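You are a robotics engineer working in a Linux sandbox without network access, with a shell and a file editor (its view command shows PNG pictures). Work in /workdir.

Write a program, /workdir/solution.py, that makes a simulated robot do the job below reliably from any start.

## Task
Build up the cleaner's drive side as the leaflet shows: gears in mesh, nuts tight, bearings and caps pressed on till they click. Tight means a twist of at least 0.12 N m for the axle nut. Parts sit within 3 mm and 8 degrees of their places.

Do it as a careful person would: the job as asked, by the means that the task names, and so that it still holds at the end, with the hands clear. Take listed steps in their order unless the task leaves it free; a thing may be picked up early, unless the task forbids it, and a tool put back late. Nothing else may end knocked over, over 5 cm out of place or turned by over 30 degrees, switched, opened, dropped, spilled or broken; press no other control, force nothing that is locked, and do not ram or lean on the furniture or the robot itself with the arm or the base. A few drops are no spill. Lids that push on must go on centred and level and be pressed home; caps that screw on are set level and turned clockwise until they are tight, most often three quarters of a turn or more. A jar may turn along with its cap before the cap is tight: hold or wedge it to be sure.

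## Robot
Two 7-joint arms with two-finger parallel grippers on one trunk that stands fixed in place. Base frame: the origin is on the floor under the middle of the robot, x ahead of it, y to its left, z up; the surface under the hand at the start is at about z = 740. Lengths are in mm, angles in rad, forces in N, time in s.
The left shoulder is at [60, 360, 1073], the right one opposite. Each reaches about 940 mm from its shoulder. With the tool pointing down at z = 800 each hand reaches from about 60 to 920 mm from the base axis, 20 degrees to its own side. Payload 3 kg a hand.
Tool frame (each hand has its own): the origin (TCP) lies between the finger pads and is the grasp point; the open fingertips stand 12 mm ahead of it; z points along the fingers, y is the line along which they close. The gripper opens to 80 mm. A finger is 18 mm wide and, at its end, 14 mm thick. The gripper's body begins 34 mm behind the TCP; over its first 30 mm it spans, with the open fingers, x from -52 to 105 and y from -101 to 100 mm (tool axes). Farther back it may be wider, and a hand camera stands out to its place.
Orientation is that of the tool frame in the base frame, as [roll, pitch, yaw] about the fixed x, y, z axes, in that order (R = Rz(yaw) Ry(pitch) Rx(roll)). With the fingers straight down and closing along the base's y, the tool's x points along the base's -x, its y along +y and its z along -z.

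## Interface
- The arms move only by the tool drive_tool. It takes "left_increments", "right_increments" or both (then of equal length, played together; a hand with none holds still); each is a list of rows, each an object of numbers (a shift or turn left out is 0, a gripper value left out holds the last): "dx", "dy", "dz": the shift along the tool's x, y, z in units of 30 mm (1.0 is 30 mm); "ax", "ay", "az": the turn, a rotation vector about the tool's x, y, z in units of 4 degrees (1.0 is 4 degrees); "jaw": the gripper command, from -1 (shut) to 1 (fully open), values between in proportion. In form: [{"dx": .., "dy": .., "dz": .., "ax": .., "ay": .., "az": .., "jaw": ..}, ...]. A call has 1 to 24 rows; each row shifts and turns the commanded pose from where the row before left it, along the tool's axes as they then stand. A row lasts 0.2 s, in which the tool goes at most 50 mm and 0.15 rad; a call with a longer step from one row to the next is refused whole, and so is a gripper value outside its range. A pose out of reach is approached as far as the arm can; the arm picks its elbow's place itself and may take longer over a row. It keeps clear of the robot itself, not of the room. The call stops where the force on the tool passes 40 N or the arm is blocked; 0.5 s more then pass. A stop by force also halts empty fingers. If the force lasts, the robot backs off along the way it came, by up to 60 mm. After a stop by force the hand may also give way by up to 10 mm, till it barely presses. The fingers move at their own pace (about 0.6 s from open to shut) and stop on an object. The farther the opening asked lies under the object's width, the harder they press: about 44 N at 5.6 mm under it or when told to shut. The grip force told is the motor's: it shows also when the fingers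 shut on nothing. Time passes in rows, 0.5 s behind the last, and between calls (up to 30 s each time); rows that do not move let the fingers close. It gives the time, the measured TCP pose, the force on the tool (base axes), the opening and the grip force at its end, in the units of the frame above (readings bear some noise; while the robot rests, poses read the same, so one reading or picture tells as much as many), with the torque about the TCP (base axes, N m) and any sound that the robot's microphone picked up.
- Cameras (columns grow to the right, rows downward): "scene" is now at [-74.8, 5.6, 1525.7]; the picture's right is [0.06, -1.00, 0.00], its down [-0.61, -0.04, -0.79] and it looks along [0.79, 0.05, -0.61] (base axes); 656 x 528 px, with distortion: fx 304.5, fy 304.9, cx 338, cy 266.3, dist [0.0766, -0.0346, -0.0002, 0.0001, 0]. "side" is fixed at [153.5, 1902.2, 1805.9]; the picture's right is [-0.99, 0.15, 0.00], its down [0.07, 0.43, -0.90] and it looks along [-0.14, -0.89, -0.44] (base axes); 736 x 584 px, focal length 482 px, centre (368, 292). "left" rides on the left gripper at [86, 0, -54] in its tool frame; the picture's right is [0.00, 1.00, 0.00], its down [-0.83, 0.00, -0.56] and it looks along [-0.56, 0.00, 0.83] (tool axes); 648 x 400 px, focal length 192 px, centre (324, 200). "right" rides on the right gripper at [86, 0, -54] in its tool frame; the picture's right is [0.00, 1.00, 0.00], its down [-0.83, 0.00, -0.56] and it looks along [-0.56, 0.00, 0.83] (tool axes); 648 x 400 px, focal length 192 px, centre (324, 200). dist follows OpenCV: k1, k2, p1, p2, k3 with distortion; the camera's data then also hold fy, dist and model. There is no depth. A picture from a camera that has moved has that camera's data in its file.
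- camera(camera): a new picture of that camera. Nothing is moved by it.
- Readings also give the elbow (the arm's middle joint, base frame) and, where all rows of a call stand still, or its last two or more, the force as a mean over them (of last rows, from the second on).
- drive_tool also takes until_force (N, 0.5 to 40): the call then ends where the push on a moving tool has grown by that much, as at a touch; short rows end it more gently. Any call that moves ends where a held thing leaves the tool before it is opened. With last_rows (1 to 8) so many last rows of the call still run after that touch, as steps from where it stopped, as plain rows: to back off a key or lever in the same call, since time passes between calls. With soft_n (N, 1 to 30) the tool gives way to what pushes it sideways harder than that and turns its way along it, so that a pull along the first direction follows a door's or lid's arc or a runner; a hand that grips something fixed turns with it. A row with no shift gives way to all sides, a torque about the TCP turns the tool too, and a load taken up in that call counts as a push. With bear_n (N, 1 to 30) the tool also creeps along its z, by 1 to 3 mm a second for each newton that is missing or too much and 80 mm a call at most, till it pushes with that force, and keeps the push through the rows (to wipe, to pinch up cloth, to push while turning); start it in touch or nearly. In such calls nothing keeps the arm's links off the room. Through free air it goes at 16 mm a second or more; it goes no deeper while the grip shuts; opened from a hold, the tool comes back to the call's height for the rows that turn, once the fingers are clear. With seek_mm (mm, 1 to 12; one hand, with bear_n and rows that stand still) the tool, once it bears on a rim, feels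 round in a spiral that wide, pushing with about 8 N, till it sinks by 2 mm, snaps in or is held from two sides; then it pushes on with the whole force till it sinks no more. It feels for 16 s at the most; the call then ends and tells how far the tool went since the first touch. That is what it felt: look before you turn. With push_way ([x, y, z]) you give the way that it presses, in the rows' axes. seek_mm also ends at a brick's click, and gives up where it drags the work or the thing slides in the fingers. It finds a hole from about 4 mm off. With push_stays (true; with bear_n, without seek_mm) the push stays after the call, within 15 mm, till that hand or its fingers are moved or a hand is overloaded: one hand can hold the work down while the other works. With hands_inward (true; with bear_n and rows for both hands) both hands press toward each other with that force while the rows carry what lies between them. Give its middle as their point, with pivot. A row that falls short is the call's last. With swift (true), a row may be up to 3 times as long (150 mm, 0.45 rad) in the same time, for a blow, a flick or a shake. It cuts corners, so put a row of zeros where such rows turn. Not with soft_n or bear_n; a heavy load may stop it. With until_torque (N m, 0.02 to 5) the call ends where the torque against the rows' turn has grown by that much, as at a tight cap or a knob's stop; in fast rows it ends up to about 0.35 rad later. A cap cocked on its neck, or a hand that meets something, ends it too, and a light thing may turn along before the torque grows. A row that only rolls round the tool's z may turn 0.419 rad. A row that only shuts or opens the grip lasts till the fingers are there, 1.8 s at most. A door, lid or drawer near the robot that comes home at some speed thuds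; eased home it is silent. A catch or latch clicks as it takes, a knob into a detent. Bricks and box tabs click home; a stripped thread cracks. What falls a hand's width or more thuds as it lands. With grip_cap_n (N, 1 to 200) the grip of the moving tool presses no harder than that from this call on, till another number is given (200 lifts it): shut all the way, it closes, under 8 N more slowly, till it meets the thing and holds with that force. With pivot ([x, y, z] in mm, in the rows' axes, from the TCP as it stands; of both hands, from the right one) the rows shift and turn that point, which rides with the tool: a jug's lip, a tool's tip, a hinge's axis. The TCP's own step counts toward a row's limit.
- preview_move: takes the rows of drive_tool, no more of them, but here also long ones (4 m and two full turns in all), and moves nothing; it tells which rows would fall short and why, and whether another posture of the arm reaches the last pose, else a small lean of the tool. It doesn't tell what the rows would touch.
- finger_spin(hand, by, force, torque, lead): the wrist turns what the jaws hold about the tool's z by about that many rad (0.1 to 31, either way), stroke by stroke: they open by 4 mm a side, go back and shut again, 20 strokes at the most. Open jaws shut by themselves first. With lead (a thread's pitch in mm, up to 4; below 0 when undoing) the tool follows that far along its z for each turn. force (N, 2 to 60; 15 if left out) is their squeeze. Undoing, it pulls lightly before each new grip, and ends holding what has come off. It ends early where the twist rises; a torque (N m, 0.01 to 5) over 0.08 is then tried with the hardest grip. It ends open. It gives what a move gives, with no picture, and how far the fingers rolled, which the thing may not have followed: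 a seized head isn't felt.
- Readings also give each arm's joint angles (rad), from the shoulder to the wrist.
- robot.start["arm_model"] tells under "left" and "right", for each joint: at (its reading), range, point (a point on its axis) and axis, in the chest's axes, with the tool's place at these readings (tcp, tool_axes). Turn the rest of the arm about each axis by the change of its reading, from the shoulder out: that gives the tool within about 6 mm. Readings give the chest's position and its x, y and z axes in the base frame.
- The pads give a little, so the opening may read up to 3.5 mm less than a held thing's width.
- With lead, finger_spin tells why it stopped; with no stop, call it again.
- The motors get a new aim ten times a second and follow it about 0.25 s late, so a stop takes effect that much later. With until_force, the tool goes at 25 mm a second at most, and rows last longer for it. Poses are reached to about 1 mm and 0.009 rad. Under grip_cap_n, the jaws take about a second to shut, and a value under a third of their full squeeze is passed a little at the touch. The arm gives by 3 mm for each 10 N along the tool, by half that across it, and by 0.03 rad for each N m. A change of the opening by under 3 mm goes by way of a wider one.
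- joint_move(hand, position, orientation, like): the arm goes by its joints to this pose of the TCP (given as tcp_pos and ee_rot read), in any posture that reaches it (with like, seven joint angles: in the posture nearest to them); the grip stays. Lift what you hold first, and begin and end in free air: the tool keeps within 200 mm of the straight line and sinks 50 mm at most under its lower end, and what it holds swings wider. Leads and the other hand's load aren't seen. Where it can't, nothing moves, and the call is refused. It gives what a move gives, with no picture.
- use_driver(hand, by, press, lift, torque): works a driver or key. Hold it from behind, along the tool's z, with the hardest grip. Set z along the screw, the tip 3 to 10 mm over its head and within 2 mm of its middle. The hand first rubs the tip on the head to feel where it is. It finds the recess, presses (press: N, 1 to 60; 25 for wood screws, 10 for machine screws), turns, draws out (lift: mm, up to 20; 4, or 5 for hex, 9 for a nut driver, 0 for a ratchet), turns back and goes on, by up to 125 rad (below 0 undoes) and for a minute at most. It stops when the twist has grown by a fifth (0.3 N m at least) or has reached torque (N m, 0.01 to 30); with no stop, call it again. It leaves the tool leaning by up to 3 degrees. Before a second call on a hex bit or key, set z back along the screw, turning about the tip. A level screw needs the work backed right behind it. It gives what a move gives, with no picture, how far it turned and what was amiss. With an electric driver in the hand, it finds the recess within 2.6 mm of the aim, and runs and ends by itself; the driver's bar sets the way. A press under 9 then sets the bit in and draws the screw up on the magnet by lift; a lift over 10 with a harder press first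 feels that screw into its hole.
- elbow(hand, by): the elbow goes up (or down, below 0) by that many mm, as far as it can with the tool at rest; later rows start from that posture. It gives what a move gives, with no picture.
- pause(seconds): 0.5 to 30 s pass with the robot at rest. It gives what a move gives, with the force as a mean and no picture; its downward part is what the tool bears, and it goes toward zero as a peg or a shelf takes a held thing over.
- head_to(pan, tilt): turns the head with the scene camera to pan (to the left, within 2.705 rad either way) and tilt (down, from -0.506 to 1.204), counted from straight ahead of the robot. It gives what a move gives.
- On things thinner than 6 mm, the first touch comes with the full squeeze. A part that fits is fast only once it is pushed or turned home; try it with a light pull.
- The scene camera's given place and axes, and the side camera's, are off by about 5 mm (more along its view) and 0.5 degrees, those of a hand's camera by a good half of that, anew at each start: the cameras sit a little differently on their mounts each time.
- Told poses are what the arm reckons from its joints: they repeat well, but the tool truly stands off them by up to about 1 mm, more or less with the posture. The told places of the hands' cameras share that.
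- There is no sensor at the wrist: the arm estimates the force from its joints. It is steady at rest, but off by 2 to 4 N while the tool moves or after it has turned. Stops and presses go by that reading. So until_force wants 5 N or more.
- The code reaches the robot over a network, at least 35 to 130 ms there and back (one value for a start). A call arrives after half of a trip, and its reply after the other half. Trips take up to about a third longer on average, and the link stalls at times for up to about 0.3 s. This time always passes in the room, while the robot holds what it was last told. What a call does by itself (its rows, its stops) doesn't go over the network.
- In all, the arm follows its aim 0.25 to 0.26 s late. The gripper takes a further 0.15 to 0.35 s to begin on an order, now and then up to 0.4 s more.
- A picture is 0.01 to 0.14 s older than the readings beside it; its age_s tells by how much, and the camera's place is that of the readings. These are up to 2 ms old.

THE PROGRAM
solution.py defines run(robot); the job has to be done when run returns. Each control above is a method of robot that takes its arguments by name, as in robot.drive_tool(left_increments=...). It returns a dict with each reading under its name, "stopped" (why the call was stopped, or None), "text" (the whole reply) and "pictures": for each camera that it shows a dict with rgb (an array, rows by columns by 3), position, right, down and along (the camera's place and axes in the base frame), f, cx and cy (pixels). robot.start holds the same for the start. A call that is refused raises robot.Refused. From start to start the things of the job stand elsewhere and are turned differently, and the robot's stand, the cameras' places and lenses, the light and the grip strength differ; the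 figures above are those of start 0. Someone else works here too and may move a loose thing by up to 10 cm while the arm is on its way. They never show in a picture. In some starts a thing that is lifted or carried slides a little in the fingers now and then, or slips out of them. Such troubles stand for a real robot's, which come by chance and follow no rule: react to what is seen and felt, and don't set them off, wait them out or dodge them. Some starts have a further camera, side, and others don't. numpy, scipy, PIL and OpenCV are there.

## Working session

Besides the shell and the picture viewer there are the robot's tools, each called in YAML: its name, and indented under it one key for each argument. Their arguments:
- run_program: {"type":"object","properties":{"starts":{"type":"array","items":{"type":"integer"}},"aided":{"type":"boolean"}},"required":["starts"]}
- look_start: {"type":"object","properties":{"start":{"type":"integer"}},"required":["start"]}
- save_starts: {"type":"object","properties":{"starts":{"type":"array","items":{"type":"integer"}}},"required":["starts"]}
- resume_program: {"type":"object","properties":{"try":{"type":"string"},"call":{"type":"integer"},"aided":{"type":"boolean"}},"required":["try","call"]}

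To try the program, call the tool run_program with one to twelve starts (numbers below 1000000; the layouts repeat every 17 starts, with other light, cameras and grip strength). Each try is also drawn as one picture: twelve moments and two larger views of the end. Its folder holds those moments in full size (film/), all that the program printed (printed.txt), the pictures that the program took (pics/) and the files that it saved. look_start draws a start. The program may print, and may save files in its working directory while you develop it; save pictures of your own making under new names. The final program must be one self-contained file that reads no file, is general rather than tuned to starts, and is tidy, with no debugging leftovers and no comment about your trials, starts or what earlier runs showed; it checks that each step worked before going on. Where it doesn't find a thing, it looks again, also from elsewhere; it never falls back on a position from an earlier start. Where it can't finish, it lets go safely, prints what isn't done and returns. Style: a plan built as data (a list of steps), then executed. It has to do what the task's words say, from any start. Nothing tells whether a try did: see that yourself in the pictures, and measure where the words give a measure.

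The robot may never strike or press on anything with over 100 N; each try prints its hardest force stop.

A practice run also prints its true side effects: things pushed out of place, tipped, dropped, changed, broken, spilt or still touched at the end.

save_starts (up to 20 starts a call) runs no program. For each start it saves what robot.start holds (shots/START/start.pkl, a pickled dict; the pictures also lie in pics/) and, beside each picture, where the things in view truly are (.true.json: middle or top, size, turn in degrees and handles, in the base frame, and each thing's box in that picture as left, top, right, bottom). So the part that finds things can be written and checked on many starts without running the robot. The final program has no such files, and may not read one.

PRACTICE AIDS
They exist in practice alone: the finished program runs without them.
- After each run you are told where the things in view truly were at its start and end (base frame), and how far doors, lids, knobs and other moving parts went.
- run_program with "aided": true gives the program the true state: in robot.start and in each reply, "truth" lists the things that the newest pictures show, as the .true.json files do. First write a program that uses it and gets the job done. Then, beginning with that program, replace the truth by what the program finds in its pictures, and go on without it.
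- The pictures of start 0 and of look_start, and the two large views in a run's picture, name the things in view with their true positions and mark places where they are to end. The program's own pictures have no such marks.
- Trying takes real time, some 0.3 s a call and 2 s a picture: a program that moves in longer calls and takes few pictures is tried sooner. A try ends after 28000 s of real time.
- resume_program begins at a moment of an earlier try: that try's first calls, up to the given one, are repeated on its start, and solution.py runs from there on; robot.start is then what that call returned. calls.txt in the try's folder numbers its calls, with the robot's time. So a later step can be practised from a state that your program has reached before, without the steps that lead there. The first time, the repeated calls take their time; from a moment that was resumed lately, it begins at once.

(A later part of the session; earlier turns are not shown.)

```bash
cd /workdir; cat src/f_retrieve.py src/g_build.py
```

```text
# ------------------------------------------------------------------ getting back what has fallen

LEANS = np.radians([-48, -40, -30, -15, 0, 15, 30])
WIDE_LOOK = 120             # height of the TCP for a first look round
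ROLLING_ROOM = 100


def span_of(part, line):
    """How askew fingers meet a part if they shut along a line, given in its axes, and its width between them."""
    x, y, z = line
    if part.name == 'cover':
        return min((math.hypot(x, z), part.kind.grip_width), (math.hypot(y, z), np.ptp(COVER_HANDLE[:, 0])))
    return min((abs(z), part.kind.grip_width), (math.hypot(x, y), part.kind.height))


class Retriever(Handler):
    """Finds a part wherever and however it has come to lie, and stands it upright on the table."""

    def views_round(self, xy, height):
        """Slanting views of a place from all sides."""
        hand, views = max(self.hands, key=lambda hand: hand.spare_reach(xy)), []
        for turn in sorted((1, 0.5, 0, -0.5), reverse=hand.sign * (hand.pose[3] - hand.heading(xy)) < -0.8):
            pose = hand.within_reach([*xy, self.place.table + height, hand.heading(xy) - hand.sign * turn * math.pi, 0])
            self.travel(hand, with_z(pose, max(pose[2], self.place.clear_height(hand, pose, 80))), 80)
            views.append(hand.look())
        return views

    def inspect(self, name, point):
        """The placement of a part that lies round about the point, if one does."""
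        place, kind = self.place, KINDS[name]
        views = self.views_round(point[:2], point[2] - place.table + 1.5 * kind.radius + 35)
        signs = [signs_of(view, kind.colour, place.coloured_bodies()) for view in views]
        blobs = find_blobs(views, signs, point[:2] + np.array([(-60, -60), (60, 60)]), place.table, kind)
        middle = next((blob for blob in blobs if place.could_rest(blob, kind)), point)
        return find_posture(views, signs, name, middle, place.floors(middle[:2], kind.radius + 3))

    def search(self, name, xy):
        """Looks for a part round the place where it was lost, then over the whole table."""
        place, kind = self.place, KINDS[name]
        for near in (True, False)[xy is None:]:
            views = self.views_round(xy, WIDE_LOOK + kind.radius) if near else sum(self.survey_views().values(), [])
            area, known = xy + np.array([(-170, -170), (170, 170)]) if near else FIELD, place.coloured_bodies()
            blobs = find_blobs(views, [signs_of(view, kind.colour, known) for view in views], area, place.table, kind)
            for blob in [blob for blob in blobs if place.could_rest(blob, kind)][:2]:
                if (placement := self.inspect(name, blob)) is not None:
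                    return placement
        return None

    def fallen_grips(self, hand, part, placement):
        """The ways to take a fallen part, as (cost, hand, pose, opening, the pitch that best stands it up)."""
        kind, axis, cylinders = part.kind, placement[:3, 2], self.place.cylinders()
        spot = apply(placement, np.array([0, 0, (kind.grip_low + kind.height) / 2 - 1]))
        line = placement[:, 0] if part.name == 'cover' else axis
        for yaw in hand.yaws(spot[:2], math.atan2(line[1], line[0])):
            askew, width = span_of(part, unit(yaw + math.pi / 2) @ placement[:2, :3])
            opening = width + FINGER_ROOM + 2
            for pitch, aside, past in itertools.product(LEANS if askew < 0.3 else [], (0, -4, 4), (7, 4, 1, -2)):
                pose = np.array([*spot, yaw, pitch])
                pose = hand.centred(pose - (*tool_axes(pose) @ (aside, 0, TIP - past), 0, 0))
                if not hand.reaches(pose, FULL_STRETCH) or kind.holds(
                        apply(np.linalg.inv(placement) @ tool_placement(pose), hand_points(opening)), 1.5).any():
                    continue
                costs = {lean: tilt_cost(tool_axes((0, 0, 0, yaw, lean)) @ tool_axes(pose).T @ axis) + 30 * abs(lean)
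                         for lean in LEANS}
                yield (self.place.crowding(hand, pose, opening, cylinders) + min(costs.values()) + 300 * askew
                       + 50 * abs(pitch) + 5 * abs(aside) + 3 * (7 - past) ** 2,
                       hand, pose, opening, min(costs, key=costs.get))

    def pick_fallen(self, part, placement):
        options = [grip for hand in self.hands for grip in self.fallen_grips(hand, part, placement)]
        cost, hand, pose, opening, level_pitch = cheapest(options, [math.inf] * 5)
        print('  pick fallen', cost, pose, opening, level_pitch) #D
        if cost == math.inf:
            raise Trouble(f'there is no room to take the fallen {part.name}')
        top = apply(placement, part.kind.hull)[:, 2].max()
        self.travel(hand, with_z(pose, top + tip_depth(pose[4]) + 6), opening)
        self.grip(hand, part, placement, pose, level_pitch, 6)
        return hand

    def retrieve(self, name, xy):
        """Tells whether the part now stands upright and free on the table."""
        placement = self.search(name, xy)
        for _ in range(5):
            if placement is None:
                break
            part = Part(name, placement[:2, 3], yaw_of(placement), 1)
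            if placement[2, 2] > 0.9 and self.place.stands_free(part):
                self.place.loose.append(part)
                return True
            hand = self.pick_fallen(part, placement)
            self.put_down(hand, hand, [lambda spots: 50 - outside_by(self.place.extent, spots)], ROLLING_ROOM)
            xy = self.place.loose.pop().xy
            placement = self.inspect(name, at_height(xy, self.place.table + part.kind.height / 2))
            if placement is None:
                placement = self.search(name, xy)
        return False

# ------------------------------------------------------------------ fitting the parts

TRIES, PATIENCE = 10, 3600  # how often a step is tried, and till what time
SURE_SAG = 2.3              # a slide in the fingers that the camera tells for sure
SLACK = {'': 2.5, 'press': 1.5, 'tighten': 6}   # how far over its let-go height a part may stop, by its finish
SEATED = 3.3                # how far the fingertips may find it off its seat
NUT_TORQUE, NUT_LEAD = 0.2, 1.25


class Builder(Retriever):
    """Fits the parts to the frame."""

    def __init__(self, robot):
        super().__init__(robot)
        self.done = []

    # -------- into the hand

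    def assign(self, name):
        """For each step that is left of a kind: the hand and the part that serve it with the least work."""
        place = self.place
        steps = [step for step in PLAN if step.name == name and step not in place.fitted]
        parts = sorted((part for part in place.loose if part.name == name), key=lambda part: -part.score)[:len(steps)]
        steps = steps[:len(parts)]

        def work(step, part, hand):
            target = place.on_frame(step.place)
            return (length(part.xy - target) + 1000 * (hand.spare_reach(part.xy) < -8)
                    + 1000 * max(0, -8 - hand.spare_reach(target)) + max(0, 40 - hand.spare_reach(target)))

        options = [[(step, min(self.hands, key=lambda hand: work(step, part, hand)), part)
                    for step, part in zip(steps, order)] for order in itertools.permutations(parts)]
        return min(options, key=lambda option: sum(work(step, part, hand) for step, hand, part in option))

    def fetch_far_parts(self):
        for _ in PLAN:
            far = [(part, hand) for name in KINDS for _, hand, part in self.assign(name)
                   if max(h.spare_reach(part.xy) for h in self.hands) < -8]
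            if not far:
                return
            self.shift(*far[0])

    def take_for(self, step):
        """Gets a part for the step into the hand that is to fit it."""
        if not self.assign(step.name):
            self.take_stock(self.survey_views())
        for _ in range(6):
            if not self.assign(step.name):
                raise Missing('is not to be seen', step.name, None)
            _, hand, part = self.assign(step.name)[0]
            if self.best_grip(hand, part, True)[0] < math.inf:
                self.pick(hand, part, True)
                return hand
            self.shift(part, hand)
        raise Trouble(f'the {step.name} could not be brought within reach')

    def station_pose(self, hand, step):
        """The pose in which the hand lets go of its part."""
        place, fold = self.place, KINDS[step.name].fold
        target = place.on_frame(step.place)
        turn = yaw_of(place.seat(step)) - yaw_of(hand.tool @ hand.load.placement)
        yaws = hand.yaws(target, hand.pose[3] + turn, 2 * math.pi / (fold or 36))
        poses = [hand.pose_with_load_at((*target, place.table + step.let_go), yaw) for yaw in yaws]
        cost, pose = self.best_pose(hand, poses, hand.width + 6, extra=lambda pose: self.poor_view(hand, pose))
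        print('  station', step, cost, pose) #D
        if cost == math.inf:
            raise Trouble(f'there is no room to fit the {step}')
        return pose

    # -------- onto the pin

    def mount(self, hand, step):
        place = self.place
        pose = self.station_pose(hand, step)
        self.fit_frame(hand, self.look_at(hand, pose[:2], step.entry, pose[3]))
        pose = self.station_pose(hand, step)
        self.travel(hand, with_z(pose, pose[2] + step.entry - step.let_go + 10))
        view = hand.look()
        sag = sag_of(view, step.name, view.tool @ hand.load.placement)
        print('  sag', sag) #D
        for each in self.hands:
            each.clicked = False
        try:
            hand.line_up(hand.load.placement[:3, 3], place.on_frame(step.place))
            self.feed(hand, step, pose[2], SLACK[step.finish] + (sag if sag > SURE_SAG else 0))
        except Missing:
            print(f'the {step.name} left the fingers over its pin')
        if step.finish == 'tighten' and hand.load:
            hand.load = None
        else:
            hand.release(6)
        place.fitted.append(step)

    def feed(self, hand, step, z, slack):
        """Lowers the part along its pin till the hand is at z; where it is held up, it feels round or turns it."""
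        kind, felt_at = KINDS[step.name], math.inf
        twists = [2 * math.pi / kind.fold * share for share in (1 / 2, -1 / 4, -1 / 2)] if kind.teeth else []
        while (left := hand.lower(z, 9)) > slack and not hand.clicked:
            print('  left', left) #D
            if left < felt_at - 2:
                felt_at = left
                hand.drive([{}] * 3, bear_n=8, seek_mm=3)
            elif left < 5:
                break
            elif twists:
                hand.rise(2)
                hand.move(hand.pose + (0, 0, 0, twists.pop(0), 0))
            else:
                raise Trouble(f'the {step.name} does not go onto its place')
        print('  fed', left) #D
        if felt_at < math.inf:
            dragged = (hand.tool @ hand.load.placement)[:2, 3] - self.place.on_frame(step.place)
            self.place.frame = rigid((*dragged, 0)) @ self.place.frame

    # -------- making it fast and checking it

    def top_of(self, step, foot):
        """The height of the TCP at which the fingertips touch a part with its foot at that height."""
        return self.place.table + foot + KINDS[step.name].height + TIP_AT_TOUCH

    def hand_over_place(self, step, look):
        """An empty hand that stands right over the step's place."""
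        place = self.place
        target = place.on_frame(step.place)
        hand = min(self.hands, key=lambda hand: length(hand.position[:2] - target))
        if look or length(hand.position[:2] - target) > 6:
            hand = max(self.hands, key=lambda hand: hand.spare_reach(target))
            yaws = hand.yaws(target, yaw_of(place.seat(step)), math.pi if step.name == 'cover' else math.pi / 18)
            opening = KINDS[step.name].grip_width + FINGER_ROOM
            poses = [np.array([*target, self.top_of(step, step.let_go) + 2, yaw, 0]) for yaw in yaws]
            _, pose = self.best_pose(hand, poses, opening, extra=lambda pose: self.poor_view(hand, pose))
            if pose is None:
                raise Trouble(f'the {step} is out of reach')
            self.fit_frame(hand, self.look_at(hand, target, step.entry, pose[3]))
            pose[:3] = *place.on_frame(step.place), self.top_of(step, step.entry) + 4
            self.travel(hand, hand.centred(pose), opening)
        return hand

    def feel_top(self, hand, step):
        """Sets the fingertips on the part; tells how far it stands over its seat."""
        height = KINDS[step.name].height
        above = max(self.top_of(step, step.let_go) + 8, self.top_of(step, step.entry - height) + 4, hand.position[2])
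        hand.move(with_z(hand.pose, above), 15)
        hand.jaw(13 if step.entry > step.seat + height else 0)
        hand.move(hand.centred(np.array([*self.place.on_frame(step.place), above, hand.pose[3], 0])))
        return hand.lower(self.top_of(step, step.seat) - 6, 7, 2) - 6

    def press(self, hand, step):
        """Presses on till the part clicks; tells how far it then stands over its seat, and whether it is fast."""
        proud = self.feel_top(hand, step)
        print('  felt', proud) #D
        if proud < -SEATED:
            return proud, False
        for force in (15, 30, 30):
            hand.drive([{}] * 6, bear_n=force)
            if clicked := any(each.clicked for each in self.hands):
                break
        proud = hand.position[2] - self.top_of(step, step.seat)
        hand.ease_off()
        return proud, clicked or abs(proud) < 1.2

    def spin(self, hand, way):
        """Turns the nut on (way 1) till it is tight, or off (way -1); tells what stopped that."""
        for _ in range(3):
            reply = hand.command(hand.robot.finger_spin, hand=hand.side, by=way * 31, force=15, lead=way * NUT_LEAD,
                                 torque=NUT_TORQUE if way > 0 else 2 * NUT_TORQUE)
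            if reply['stopped']:
                return reply['stopped']
        return ''

    def tighten(self, hand, step):
        """Tightens the nut; tells how far it then stands over its seat, and whether it is tight."""
        if abs(hand.width - KINDS['nut'].grip_width) > 3:
            proud = self.feel_top(hand, step)
            if proud < -SEATED:
                return proud, False
            self.grip_on_pin(hand, step, proud)
        tight = 'torque asked for' in self.spin(hand, 1)
        return self.feel_top(hand, step), tight

    def grip_on_pin(self, hand, step, proud):
        """Brings the open fingers down beside a part that stands so far over its seat."""
        kind = KINDS[step.name]
        hand.move(with_z(hand.pose, self.top_of(step, step.seat + proud) + 4), 15)
        hand.jaw(kind.grip_width + 8)
        hand.lower(self.place.table + step.seat + proud + kind.grip_low + TIP, 9)

    def take_back(self, hand, step, proud):
        self.grip_on_pin(hand, step, proud)
        placement = np.linalg.inv(hand.tool) @ self.place.seat(step) @ rigid((0, 0, proud))
        if step.finish == 'tighten':
            self.spin(hand, -1)
        hand.jaw(0)
        self.place.fitted.remove(step)
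        if hand.width < KINDS[step.name].grip_width - 4:
            raise Missing('is not on its pin', step.name, hand.position[:2])
        hand.load = Load(Part(step.name, hand.position[:2], score=1), placement, hand.width, 0)
        self.free_hands()
        raise Missing('did not go home', step.name, self.place.loose.pop().xy)

    def see_spacer(self, hand, step):
        """The axle keeps the fingertips from reaching a spacer, so that is known by its colour."""
        hand.move(with_z(hand.pose, self.place.table + step.entry + TIP + 12), 20, 60)
        view, span = hand.look(), np.arange(-12, 12.1)
        square = apply(self.place.seat(step), at_height(grid(span, span), KINDS['spacer'].height))
        share = colours(sample(view.tint, view.project(square)))['brass'].mean()
        print('  spacer brass', share) #D
        return (0, True) if share > 0.04 else (-math.inf, False)

    def finish(self, step):
        """Makes a part that is on its pin fast, and checks that it is home; in doubt, again after a new look."""
        for look in (False, True):
            hand = self.hand_over_place(step, look)
            if step.name == 'spacer':
                proud, fast = self.see_spacer(hand, step)
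            elif step.finish:
                proud, fast = getattr(self, step.finish)(hand, step)
            else:
                proud, fast = self.feel_top(hand, step), True
            print('  proud', proud, fast) #D
            hand.rise(15)
            if fast and abs(proud) < SEATED:
                return
        if proud < -SEATED:
            self.place.fitted.remove(step)
            raise Missing('is not on its pin', step.name, hand.position[:2])
        self.take_back(hand, step, proud)

    def do(self, step):
        if step not in self.place.fitted:
            self.mount(self.take_for(step), step)
        self.finish(step)
        self.done.append(step)

    # -------- going through the plan

    def free_hands(self):
        """Gets both hands empty and clear of all things."""
        for hand in self.hands:
            if hand.load:
                over_all = self.place.table + AXLE_TOP + ROOM + 3 + hand.load.placement[2, 3]
                hand.move(with_z(hand.pose, max(hand.pose[2], over_all)), 15)
                hand.unwind()
                self.put_down(hand, hand)
            elif hand.pose[2] < self.place.table + CRUISE:
                hand.release()
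                hand.move(with_z(hand.pose, self.place.table + CRUISE), 15)

    def recover(self, troubles):
        """Frees the hands and, if there is doubt, looks at the whole table again."""
        self.free_hands()
        trouble = troubles[-1]
        if isinstance(trouble, FrameLost) and self.oriented:
            self.refind_frame()
        elif isinstance(trouble, Missing):
            if not self.retrieve(trouble.name, trouble.xy):
                self.take_stock(self.survey_views())
        elif len(troubles) > 2 and self.oriented:
            self.take_stock(self.survey_views())

    def attempt(self, action, *args):
        """Carries an action out, anew after each trouble; tells whether it got done."""
        troubles = []
        while len(troubles) < (TRIES if max(hand.reply['clock'] for hand in self.hands) < PATIENCE else 2):
            try:
                if troubles:
                    self.recover(troubles)
                mark(self, action, args) #D
                action(*args)
                return True
            except Trouble as trouble:
                troubles.append(trouble)
                print(f'{trouble}: trying again')
        return False

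    def withdraw(self):
        self.free_hands()
        for hand in self.hands:
            self.park(hand)

    def let_go(self):
        """Sets down what is still held right where it is, and lifts the hands off."""
        for hand in self.hands:
            if hand.load:
                hand.lower(self.place.table + hand.load.placement[2, 3], 7)
                hand.release()
                hand.rise(CRUISE)

    def build(self):
        if all(map(self.attempt, (self.withdraw, self.get_bearings, self.bring_frame))):
            self.attempt(self.fetch_far_parts)
            for step in PLAN:
                if step not in self.done and not self.attempt(self.do, step):
                    break
        if not self.attempt(self.withdraw):
            with contextlib.suppress(Trouble):
                self.let_go()
        left = [str(step) for step in PLAN if step not in self.done]
        print('Not done: ' + '; '.join(left) if left else 'The drive side is built up.')


def run(robot):
    Builder(robot).build()
```

```bash
cd /workdir; cut -c1-220 runs/025_start441/log.txt | head -120; grep -i leant runs/025*/log.txt runs/025*/printed.txt | head; ls runs/025_start441
```

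```text
== 0 withdraw t 0.0
    l 2.4 [479.7 430.  280.4] [0. 0.] q [-0.1 -0.3 -0.1  2.5 -0.   0.9 -0.1] f [0.6, -1.0, 0.6] w 79.9  
    r 6.0 [ 480.3 -430.3  280.1] [0. 0.] q [ 0.  -0.3 -0.2  2.5 -0.1  0.9 -0.1] f [-1.2, 2.1, -0.1] w 79.9  
== 1 get_bearings t 6.0
    l 11.4 [553.3 403.  196.8] [-160.8  -22.1] q [ 0.  -0.  -0.2  2.6 -0.5  0.2 -2.5] f [-3.2, -2.0, 6.9] w 79.9  
    l 13.1 [560.3 399.8 190. ] [-175.4  -24.1] q [ 0.1  0.  -0.2  2.6  0.   0.1 -3.2] f [-3.6, -1.9, 7.0] w 79.9  
  pic 0 survey_views<get_bearings
    l 16.2 [789.6 399.8 190.5] [-176.9  -24.1] q [ 0.   0.6 -0.1  1.8  0.1  0.4 -3.2] f [-3.8, -1.6, 6.2] w 79.9  
  pic 1 survey_views<get_bearings
    l 19.5 [769.4 120.3 190.4] [-198.7  -24.1] q [ 0.3  0.6  0.   1.7 -0.   0.4 -3.1] f [-4.8, -0.8, 5.6] w 79.9  
  pic 2 survey_views<get_bearings
    l 22.4 [559.6 120.3 189.7] [-205.6  -24.1] q [ 0.4  0.1  0.1  2.5 -0.   0.1 -3.1] f [-2.6, -0.8, 5.4] w 79.9  
  pic 3 survey_views<get_bearings
    l 27.9 [497.  362.8 261.4] [-44.1  -5.2] q [ 0.4 -0.2 -0.4  2.5 -0.2  0.9 -0.6] f [-0.8, -1.0, 2.7] w 79.9  
    l 30.3 [479.9 429.8 281.2] [0. 0.] q [ 0.2 -0.3 -0.4  2.5 -0.2  0.9 -0.1] f [-0.2, -0.2, 1.5] w 79.9  
    r 35.7 [ 553.  -402.3  197.4] [160.8 -22.1] q [ 0.2 -0.  -0.3  2.6 -0.5  0.2 -2.5] f [2.9, 2.8, -0.8] w 79.9  
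    r 37.3 [ 559.9 -399.7  190.2] [175.4 -24.1] q [ 0.2  0.  -0.2  2.6  0.1  0.1 -3.2] f [3.5, 1.7, 0.1] w 79.9  
  pic 4 survey_views<get_bearings
    r 40.5 [ 789.7 -399.9  189.4] [176.9 -24.1] q [ 0.1  0.6 -0.1  1.8  0.2  0.4 -3.3] f [2.4, 2.0, -1.1] w 79.9  
  pic 5 survey_views<get_bearings
    r 43.8 [ 769.5 -120.1  189.9] [198.7 -24.1] q [ 0.4  0.6 -0.1  1.7  0.1  0.4 -3.2] f [2.7, 2.7, -0.6] w 79.9  
  pic 6 survey_views<get_bearings
    r 46.7 [ 559.4 -120.2  190. ] [205.6 -24.1] q [ 0.5  0.1 -0.   2.5  0.   0.1 -3.2] f [2.4, 1.7, 0.1] w 79.9  
  pic 7 survey_views<get_bearings
  frame sought [770.  68.] 90.0 0.8359632
  stock [('small gear', 608.0, 350.0, 0.93), ('pinion', 600.0, 150.0, 0.93), ('cover', 904.0, 154.0, 0.91), ('cap', 806.0, -351.0, 0.91), ('cap', 928.0, 323.0, 0.9), ('cap', 830.0, -309.0, 0.88), ('roller', 572.0, -137.0
    l 55.8 [480.  429.7 281.1] [0. 0.] q [ 0.2 -0.3 -0.4  2.5 -0.2  0.9 -0.1] f [0.0, -0.2, 1.1] w 0.0  
    r 61.3 [ 497.  -364.   261.1] [44.1 -5.2] q [ 0.5 -0.2 -0.5  2.5 -0.2  0.9 -0.6] f [0.1, 1.8, -0.9] w 79.9  
    r 63.7 [ 479.9 -429.9  279.9] [0. 0.] q [ 0.3 -0.3 -0.5  2.5 -0.2  0.9 -0. ] f [-1.3, 1.8, -0.6] w 79.9  
    l 68.3 [551.4 -60.9  33.7] [-0.  0.] q [ 0.7  0.7 -0.   1.8  0.   0.6  0.7] f [-0.5, -0.1, -0.2] w 0.0  
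    l 73.8 [550.6 -60.   12.3] [-0.  0.] q [ 0.7  0.8 -0.   1.8  0.   0.6  0.7] f [-0.2, 1.1, 2.5] w 0.0 {'until_force': 6} stopped in row 24 (left hand): the force on the tool changed by as much as was asked; the comman
  table left 739.8
    l 75.0 [550.5 -59.9  42.4] [ 0.1 -0.1] q [ 0.7  0.7 -0.   1.8  0.   0.6  0.7] f [-1.0, 0.9, -0.7] w 0.0  
    r 76.9 [ 480.  -429.8  279.8] [0. 0.] q [ 0.3 -0.3 -0.5  2.5 -0.2  0.9 -0. ] f [-0.2, 0.8, -0.3] w 0.0  
    l 81.5 [480.2 431.3 277.7] [0. 0.] q [ 0.2 -0.3 -0.3  2.5 -0.1  0.9 -0.1] f [-0.8, 0.0, 0.6] w 0.0  
    r 84.3 [ 549.9 -350.    33.9] [0. 0.] q [ 0.3  0.5 -0.3  2.4  0.4  0.3 -0.3] f [-1.9, 0.8, 0.0] w 0.0  
    r 89.7 [ 550.5 -349.5   12.2] [0. 0.] q [ 0.3  0.5 -0.2  2.4  0.4  0.3 -0.3] f [-1.8, 1.7, 3.9] w 0.0 {'until_force': 6} 
    r 91.1 [ 550.4 -349.4   12.3] [0. 0.] q [ 0.3  0.5 -0.2  2.4  0.4  0.3 -0.3] f [-0.3, -0.2, 0.3] w 0.0 {'until_force': 6} stopped in row 4 (right hand): the force on the tool changed by as much as was asked; the comm
  table right 739.8
    r 92.3 [ 550.3 -349.9   42.3] [0.1 0.1] q [ 0.4  0.4 -0.3  2.4  0.4  0.3 -0.2] f [2.0, -0.3, 1.3] w 0.0  
    r 95.1 [ 480.  -430.2  280.2] [0. 0.] q [ 0.4 -0.3 -0.5  2.5 -0.2  0.9 -0. ] f [0.9, -1.0, 1.0] w 0.0  
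    l 100.5 [680.3 244.2 152.5] [-163.2    0. ] q [ 0.3  0.5 -0.1  1.9  0.1  0.8 -2.7] f [-4.4, -0.4, 6.8] w 79.9  
    l 102.5 [716.5 210.2 129.1] [-192.8    0. ] q [ 0.2  0.6  0.   1.7 -0.   0.8 -3.1] f [-3.7, -0.1, 7.1] w 79.9  
  pic 8 look_at<calibrate
    l 106.3 [741.3  37.1 158.9] [-120.2    0. ] q [ 0.6  0.8 -0.2  1.2  0.1  1.1 -1.7] f [-2.1, 0.8, 6.3] w 79.9  
  pic 9 look_at<calibrate
    l 110.9 [819.  152.6 159.5] [-15.3   0. ] q [ 0.5  1.1 -0.4  0.9  0.4  1.2 -0.1] f [0.4, -0.2, 1.7] w 79.9  
  pic 10 look_at<calibrate
    l 114.6 [796.6 148.5 129.3] [60.9  0. ] q [ 0.7  1.  -0.6  1.1  0.6  1.1  1.1] f [1.9, 2.5, 0.5] w 79.9  
  pic 11 look_at<calibrate
    l 115.8 [796.6 148.7 170.4] [60.9  0. ] q [ 0.7  1.  -0.6  1.1  0.6  1.2  1.1] f [1.7, 0.9, -2.4] w 79.9  
    l 117.5 [796.5 149.  170.1] [60.9  0. ] q [ 0.3  0.9 -0.1  1.1  0.1  1.1  1.3] f [1.1, 2.0, -2.6] w 79.9 {'hand': 'left', 'position': [796.6, 148.7, 910.2], 'orientation': [-3.14, -0.002, -2.08], 'like': [0.279348628
    l 123.1 [748.3 111.7 139.6] [-102.3   -0.1] q [ 0.   0.8  0.4  1.4 -0.4  1.  -1.3] f [-3.2, -1.1, 6.2] w 79.9  
    l 126.9 [718.8  87.9 120.5] [-202.4    0. ] q [-0.1  0.9  0.7  1.5 -0.7  1.  -2.8] f [-1.8, 0.1, 4.8] w 79.9  
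  pic 12 look_at<calibrate
  calibrated left [np.float64(0.78), np.float64(0.65)] [-0.01  3.51  3.25] [ 0.39  0.15 -0.06] [769.63  65.01 739.79] -89.92992604884525
  fingers (array([0.3 , 0.41]), np.float64(0.6476190476190476))
    l 129.3 [719.   89.1 170.6] [-202.4    0. ] q [-0.2  0.8  0.7  1.5 -0.6  1.1 -2.8] f [-2.0, -0.8, 6.5] w 79.9  
    l 131.0 [718.6  88.8 171.1] [-202.4    0. ] q [ 0.2  0.7  0.3  1.5 -0.2  1.  -3. ] f [-2.8, -0.2, 7.5] w 79.9 {'hand': 'left', 'position': [719.0, 89.1, 910.4], 'orientation': [-3.138, -0.001, -0.389], 'like': [0.390
    l 136.5 [528.6 362.8 258.3] [-40.4  -0. ] q [ 0.1 -0.1 -0.1  2.4 -0.   0.9 -0.7] f [-0.8, -0.3, 2.3] w 79.9  
    l 138.7 [481.7 431.2 280.3] [0. 0.] q [-0.1 -0.3 -0.1  2.5 -0.   0.9 -0.1] f [-0.6, 1.4, 2.2] w 79.9  
    r 144.2 [ 671.4 -155.2  158.2] [162.   0.] q [ 0.5  0.5 -0.2  1.8  0.1  0.8 -2.6] f [4.1, 0.5, 1.2] w 79.9  
    r 146.4 [719.4 -87.  126.7] [202.5   0. ] q [ 0.4  0.7 -0.   1.5  0.   0.9 -3.2] f [4.3, 0.4, 0.1] w 79.9  
  pic 13 look_at<calibrate
    r 150.2 [713.   77.  158.7] [128.9   0. ] q [ 0.7  1.  -0.2  0.9  0.2  1.2 -1.7] f [3.5, -0.5, -0.3] w 79.9  
  pic 14 look_at<calibrate
    r 154.7 [774.8 -30.7 159. ] [24.8  0. ] q [ 0.7  1.1 -0.5  0.9  0.4  1.2 -0.2] f [2.0, 0.0, 0.8] w 79.9  
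  pic 15 look_at<calibrate
    r 158.5 [772.9 -25.6 129.7] [-52.1   0. ] q [ 0.8  1.2 -0.6  0.9  0.6  1.2  1.1] f [-0.5, -2.1, 0.1] w 79.9  
  pic 16 look_at<calibrate
    r 159.8 [770.5 -25.8 169.5] [-52.1   0. ] q [ 0.8  1.1 -0.7  0.9  0.6  1.3  1.1] f [-0.3, -2.8, 0.7] w 79.9  
    r 161.6 [770.8 -25.7 170. ] [-52.1   0. ] q [ 0.5  1.  -0.1  0.9  0.1  1.2  1.3] f [-0.3, -1.8, 1.5] w 79.9 {'hand': 'right', 'position': [770.5, -25.8, 909.3], 'orientation': [-3.14, 0.002, 2.231], 'like': [0.438912
    r 167.1 [740.   13.  138.4] [110.8   0.1] q [ 0.3  1.   0.4  1.  -0.3  1.1 -1.3] f [3.8, -1.1, -0.5] w 79.9  
    r 170.9 [722.1  36.4 119.5] [210.9   0. ] q [ 0.2  1.1  0.6  1.1 -0.6  1.1 -2.9] f [5.1, 0.1, 0.7] w 79.9  
  pic 17 look_at<calibrate
  calibrated right [np.float64(0.8), np.float64(0.63)] [ 1.52  0.76 -2.77] [ 0.11 -0.25 -0.04] [769.79  66.14 739.77] -90.0542737869977
  fingers (array([0.97, 0.18]), np.float64(0.7571428571428571))
  stock [('small gear', 605.0, 350.0, 0.94), ('pinion', 598.0, 149.0, 0.93), ('cover', 900.0, 154.0, 0.92), ('cap', 926.0, 323.0, 0.91), ('cap', 806.0, -351.0, 0.89), ('roller', 572.0, -138.0, 0.89), ('large gear', 638.0
== 2 bring_frame t 170.9
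  frame goal [-40  20] 0.0 []
  holds [(274, 'left', 66, [-50.0, 8.0]), (272, 'left', 69, [46.0, 0.0]), (1162, 'left', 14, [-0.0, 8.0]), (229, 'left', 66, [-130.0, 0.0]), (223, 'left', 69, [-46.0, 0.0]), (1097, 'left', 14, [-0.0, 0.0]), (380, 'right'
    r 182.4 [722.4  36.6 170.8] [210.9   0. ] q [ 0.2  1.   0.6  1.1 -0.5  1.2 -2.9] f [4.9, -0.2, -0.7] w 79.9  
    r 183.8 [722.1  36.7 170.9] [210.9   0. ] q [ 0.4  0.9  0.3  1.1 -0.2  1.2 -3. ] f [5.5, 1.2, 0.5] w 79.9 {'hand': 'right', 'position': [722.4, 36.6, 910.6], 'orientation': [-3.138, 0.0, 0.541], 'like': [0.5396207017
    r 189.3 [ 535.6 -324.3  254.7] [48.1  0. ] q [ 0.2 -0.1 -0.1  2.4 -0.   0.8 -0.8] f [1.6, -1.9, 0.1] w 79.9  
    r 191.7 [ 480.5 -430.2  279.4] [0. 0.] q [ 0.  -0.3 -0.2  2.5 -0.1  0.9 -0.1] f [1.8, 0.1, 1.6] w 79.9  
    l 196.2 [779.4  42.1 149.6] [-46.1   0. ] q [ 0.3  1.   0.2  0.9 -0.2  1.2 -0.3] f [-1.0, 0.6, 2.5] w 79.9  
  pic 18 look_at<slide_frame
  frame [769.74  64.91 739.7 ] -89.94 moved [-0.05 -1.23] 0.8
  holds [(272, 'left', 66, [-50.0, 8.0]), (278, 'left', 69, [46.0, 0.0]), (1168, 'left', 14, [-0.0, 8.0]), (226, 'left', 66, [-130.0, 0.0]), (220, 'left', 69, [-46.0, 0.0]), (1100, 'left', 14, [-0.0, 0.0])] [-39.95  21.2
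    l 198.5 [747.8  79.1  69.3] [-46.   0.] q [ 0.3  0.9  0.2  1.3 -0.2  0.9 -0.3] f [-1.3, -0.8, 2.1] w 79.9  
    l 200.9 [746.8  78.6  33.9] [-46.   0.] q [ 0.3  1.   0.2  1.3 -0.2  0.9 -0.3] f [-0.8, 0.8, 2.2] w 79.9 {'until_force': 10} 
    l 202.1 [746.7  78.4  34. ] [-46.   0.] q [ 0.3  1.   0.2  1.3 -0.2  0.9 -0.3] f [-2.1, -0.5, 1.5] w 69.4  
    l 204.3 [707.2 100.   34. ] [-46.1   0. ] q [ 0.2  0.9  0.2  1.6 -0.2  0.7 -0.3] f [1.7, -1.3, 2.4] w 69.4  
    l 205.3 [707.1 100.1  34. ] [-46.1   0. ] q [ 0.2  0.9  0.2  1.6 -0.2  0.7 -0.3] f [0.4, -0.3, 2.2] w 79.9  
    l 206.7 [706.8 100.3  78.9] [-46.1   0. ] q [ 0.2  0.8  0.2  1.6 -0.2  0.8 -0.3] f [-0.4, 0.2, -0.7] w 79.9  
    l 209.1 [745.7  60.2 160.3] [-46.1   0. ] q [ 0.3  0.8  0.2  1.3 -0.2  1.1 -0.3] f [-0.3, 0.6, 0.4] w 79.9  
  pic 19 look_at<slide_frame
  frame [729.51  86.13 739.62] -89.89 moved [-0.75 -0.37] 0.77
== 3 fetch_far_parts t 209.1
    l 213.6 [479.6 430.2 279.1] [0. 0.] q [-0.1 -0.3 -0.1  2.5 -0.   0.9 -0.1] f [0.8, 0.4, -2.0] w 79.9  
    r 219.0 [ 752.2 -157.4  130.8] [163.   -3.3] q [ 0.1  0.7  0.2  1.5 -0.2  0.8 -2.4] f [4.9, -1.3, 0.7] w 79.9  
    r 221.2 [813.6 -95.6  97.7] [200.  -4.] q [ 0.2  1.1  0.3  1.  -0.3  1.  -3. ] f [4.7, 0.1, -0.1] w 79.9  
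  pic 20 look_at<examine
  seen [('bearing', 865.0, -77.0, 0.85)]
  pinned bearing [864.89 -76.64] [-0.11  0.36] 1.0
  pick bearing right [864.89 -76.64] -0.0 cost 122.93336479967071
    r 224.2 [863.1 -75.9  29.2] [200. -30.] q [ 0.2  1.3  0.2  1.  -0.4  0.4 -2.9] f [4.0, -1.0, 0.6] w 36.3  
    r 225.4 [863.2 -76.1  16.6] [200. -30.] q [ 0.2  1.3  0.2  1.  -0.4  0.4 -2.9] f [-0.3, -0.4, 0.9] w 36.3 {'until_force': 10} 
    r 226.6 [863.2 -76.1  16.5] [200. -30.] q [ 0.2  1.3  0.2  1.  -0.4  0.4 -2.9] f [-1.2, 0.4, 0.7] w 24.2  
  gripped [-7.06  1.09 14.98] 24.2
    r 227.6 [863.3 -76.5  28.6] [200. -30.] q [ 0.2  1.3  0.2  1.  -0.4  0.4 -2.9] f [0.1, 0.1, -0.4] w 24.2  
  put down [ 708.37 -149.56  756.32] [200. -30.] -29.999999999999996
    r 231.1 [ 708.2 -150.4   28.6] [200. -30.] q [ 0.2  0.8 -0.   1.9 -0.5 -0.1 -2.7] f [-0.1, 0.0, -0.7] w 24.2  
    r 233.1 [ 708.7 -149.9   16.7] [200. -30.] q [ 0.3  0.8 -0.   1.9 -0.5 -0.2 -2.7] f [0.3, -0.5, 2.0] w 24.2 {'until_force': 7} 
    r 234.6 [ 708.6 -149.8   15.5] [200. -30.] q [ 0.3  0.8 -0.   1.9 -0.5 -0.2 -2.7] f [1.0, -0.5, -0.5] w 31.2  
    r 235.6 [ 708.3 -149.8   28.6] [200. -30.] q [ 0.3  0.8 -0.   1.9 -0.5 -0.1 -2.7] f [0.2, 1.5, 0.5] w 31.2  
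    r 241.2 [ 526.1 -374.2  233.2] [40. -6.] q [ 1.1 -0.2 -1.1  2.4 -0.3  0.9 -0.5] f [-3.0, 1.0, 1.3] w 31.2  
    r 243.4 [ 480.7 -430.5  281.5] [0. 0.] q [ 0.8 -0.5 -0.9  2.5 -0.4  1.   0.2] f [-3.0, 0.6, 1.2] w 31.2  
    l 248.9 [836.5 436.9  97.1] [-150.    0.] q [-0.2  1.1  0.2  1.  -0.2  1.1 -2.7] f [-1.8, -0.7, 3.7] w 79.9  
    l 249.7 [836.6 436.9  97.4] [-150.    0.] q [-0.2  1.1  0.2  1.  -0.2  1.1 -2.7] f [-1.7, -0.7, 3.7] w 79.9  
calls.txt
film
film.png
log.txt
pics
pics.pkl
printed.txt
solution.py
states.pkl
```

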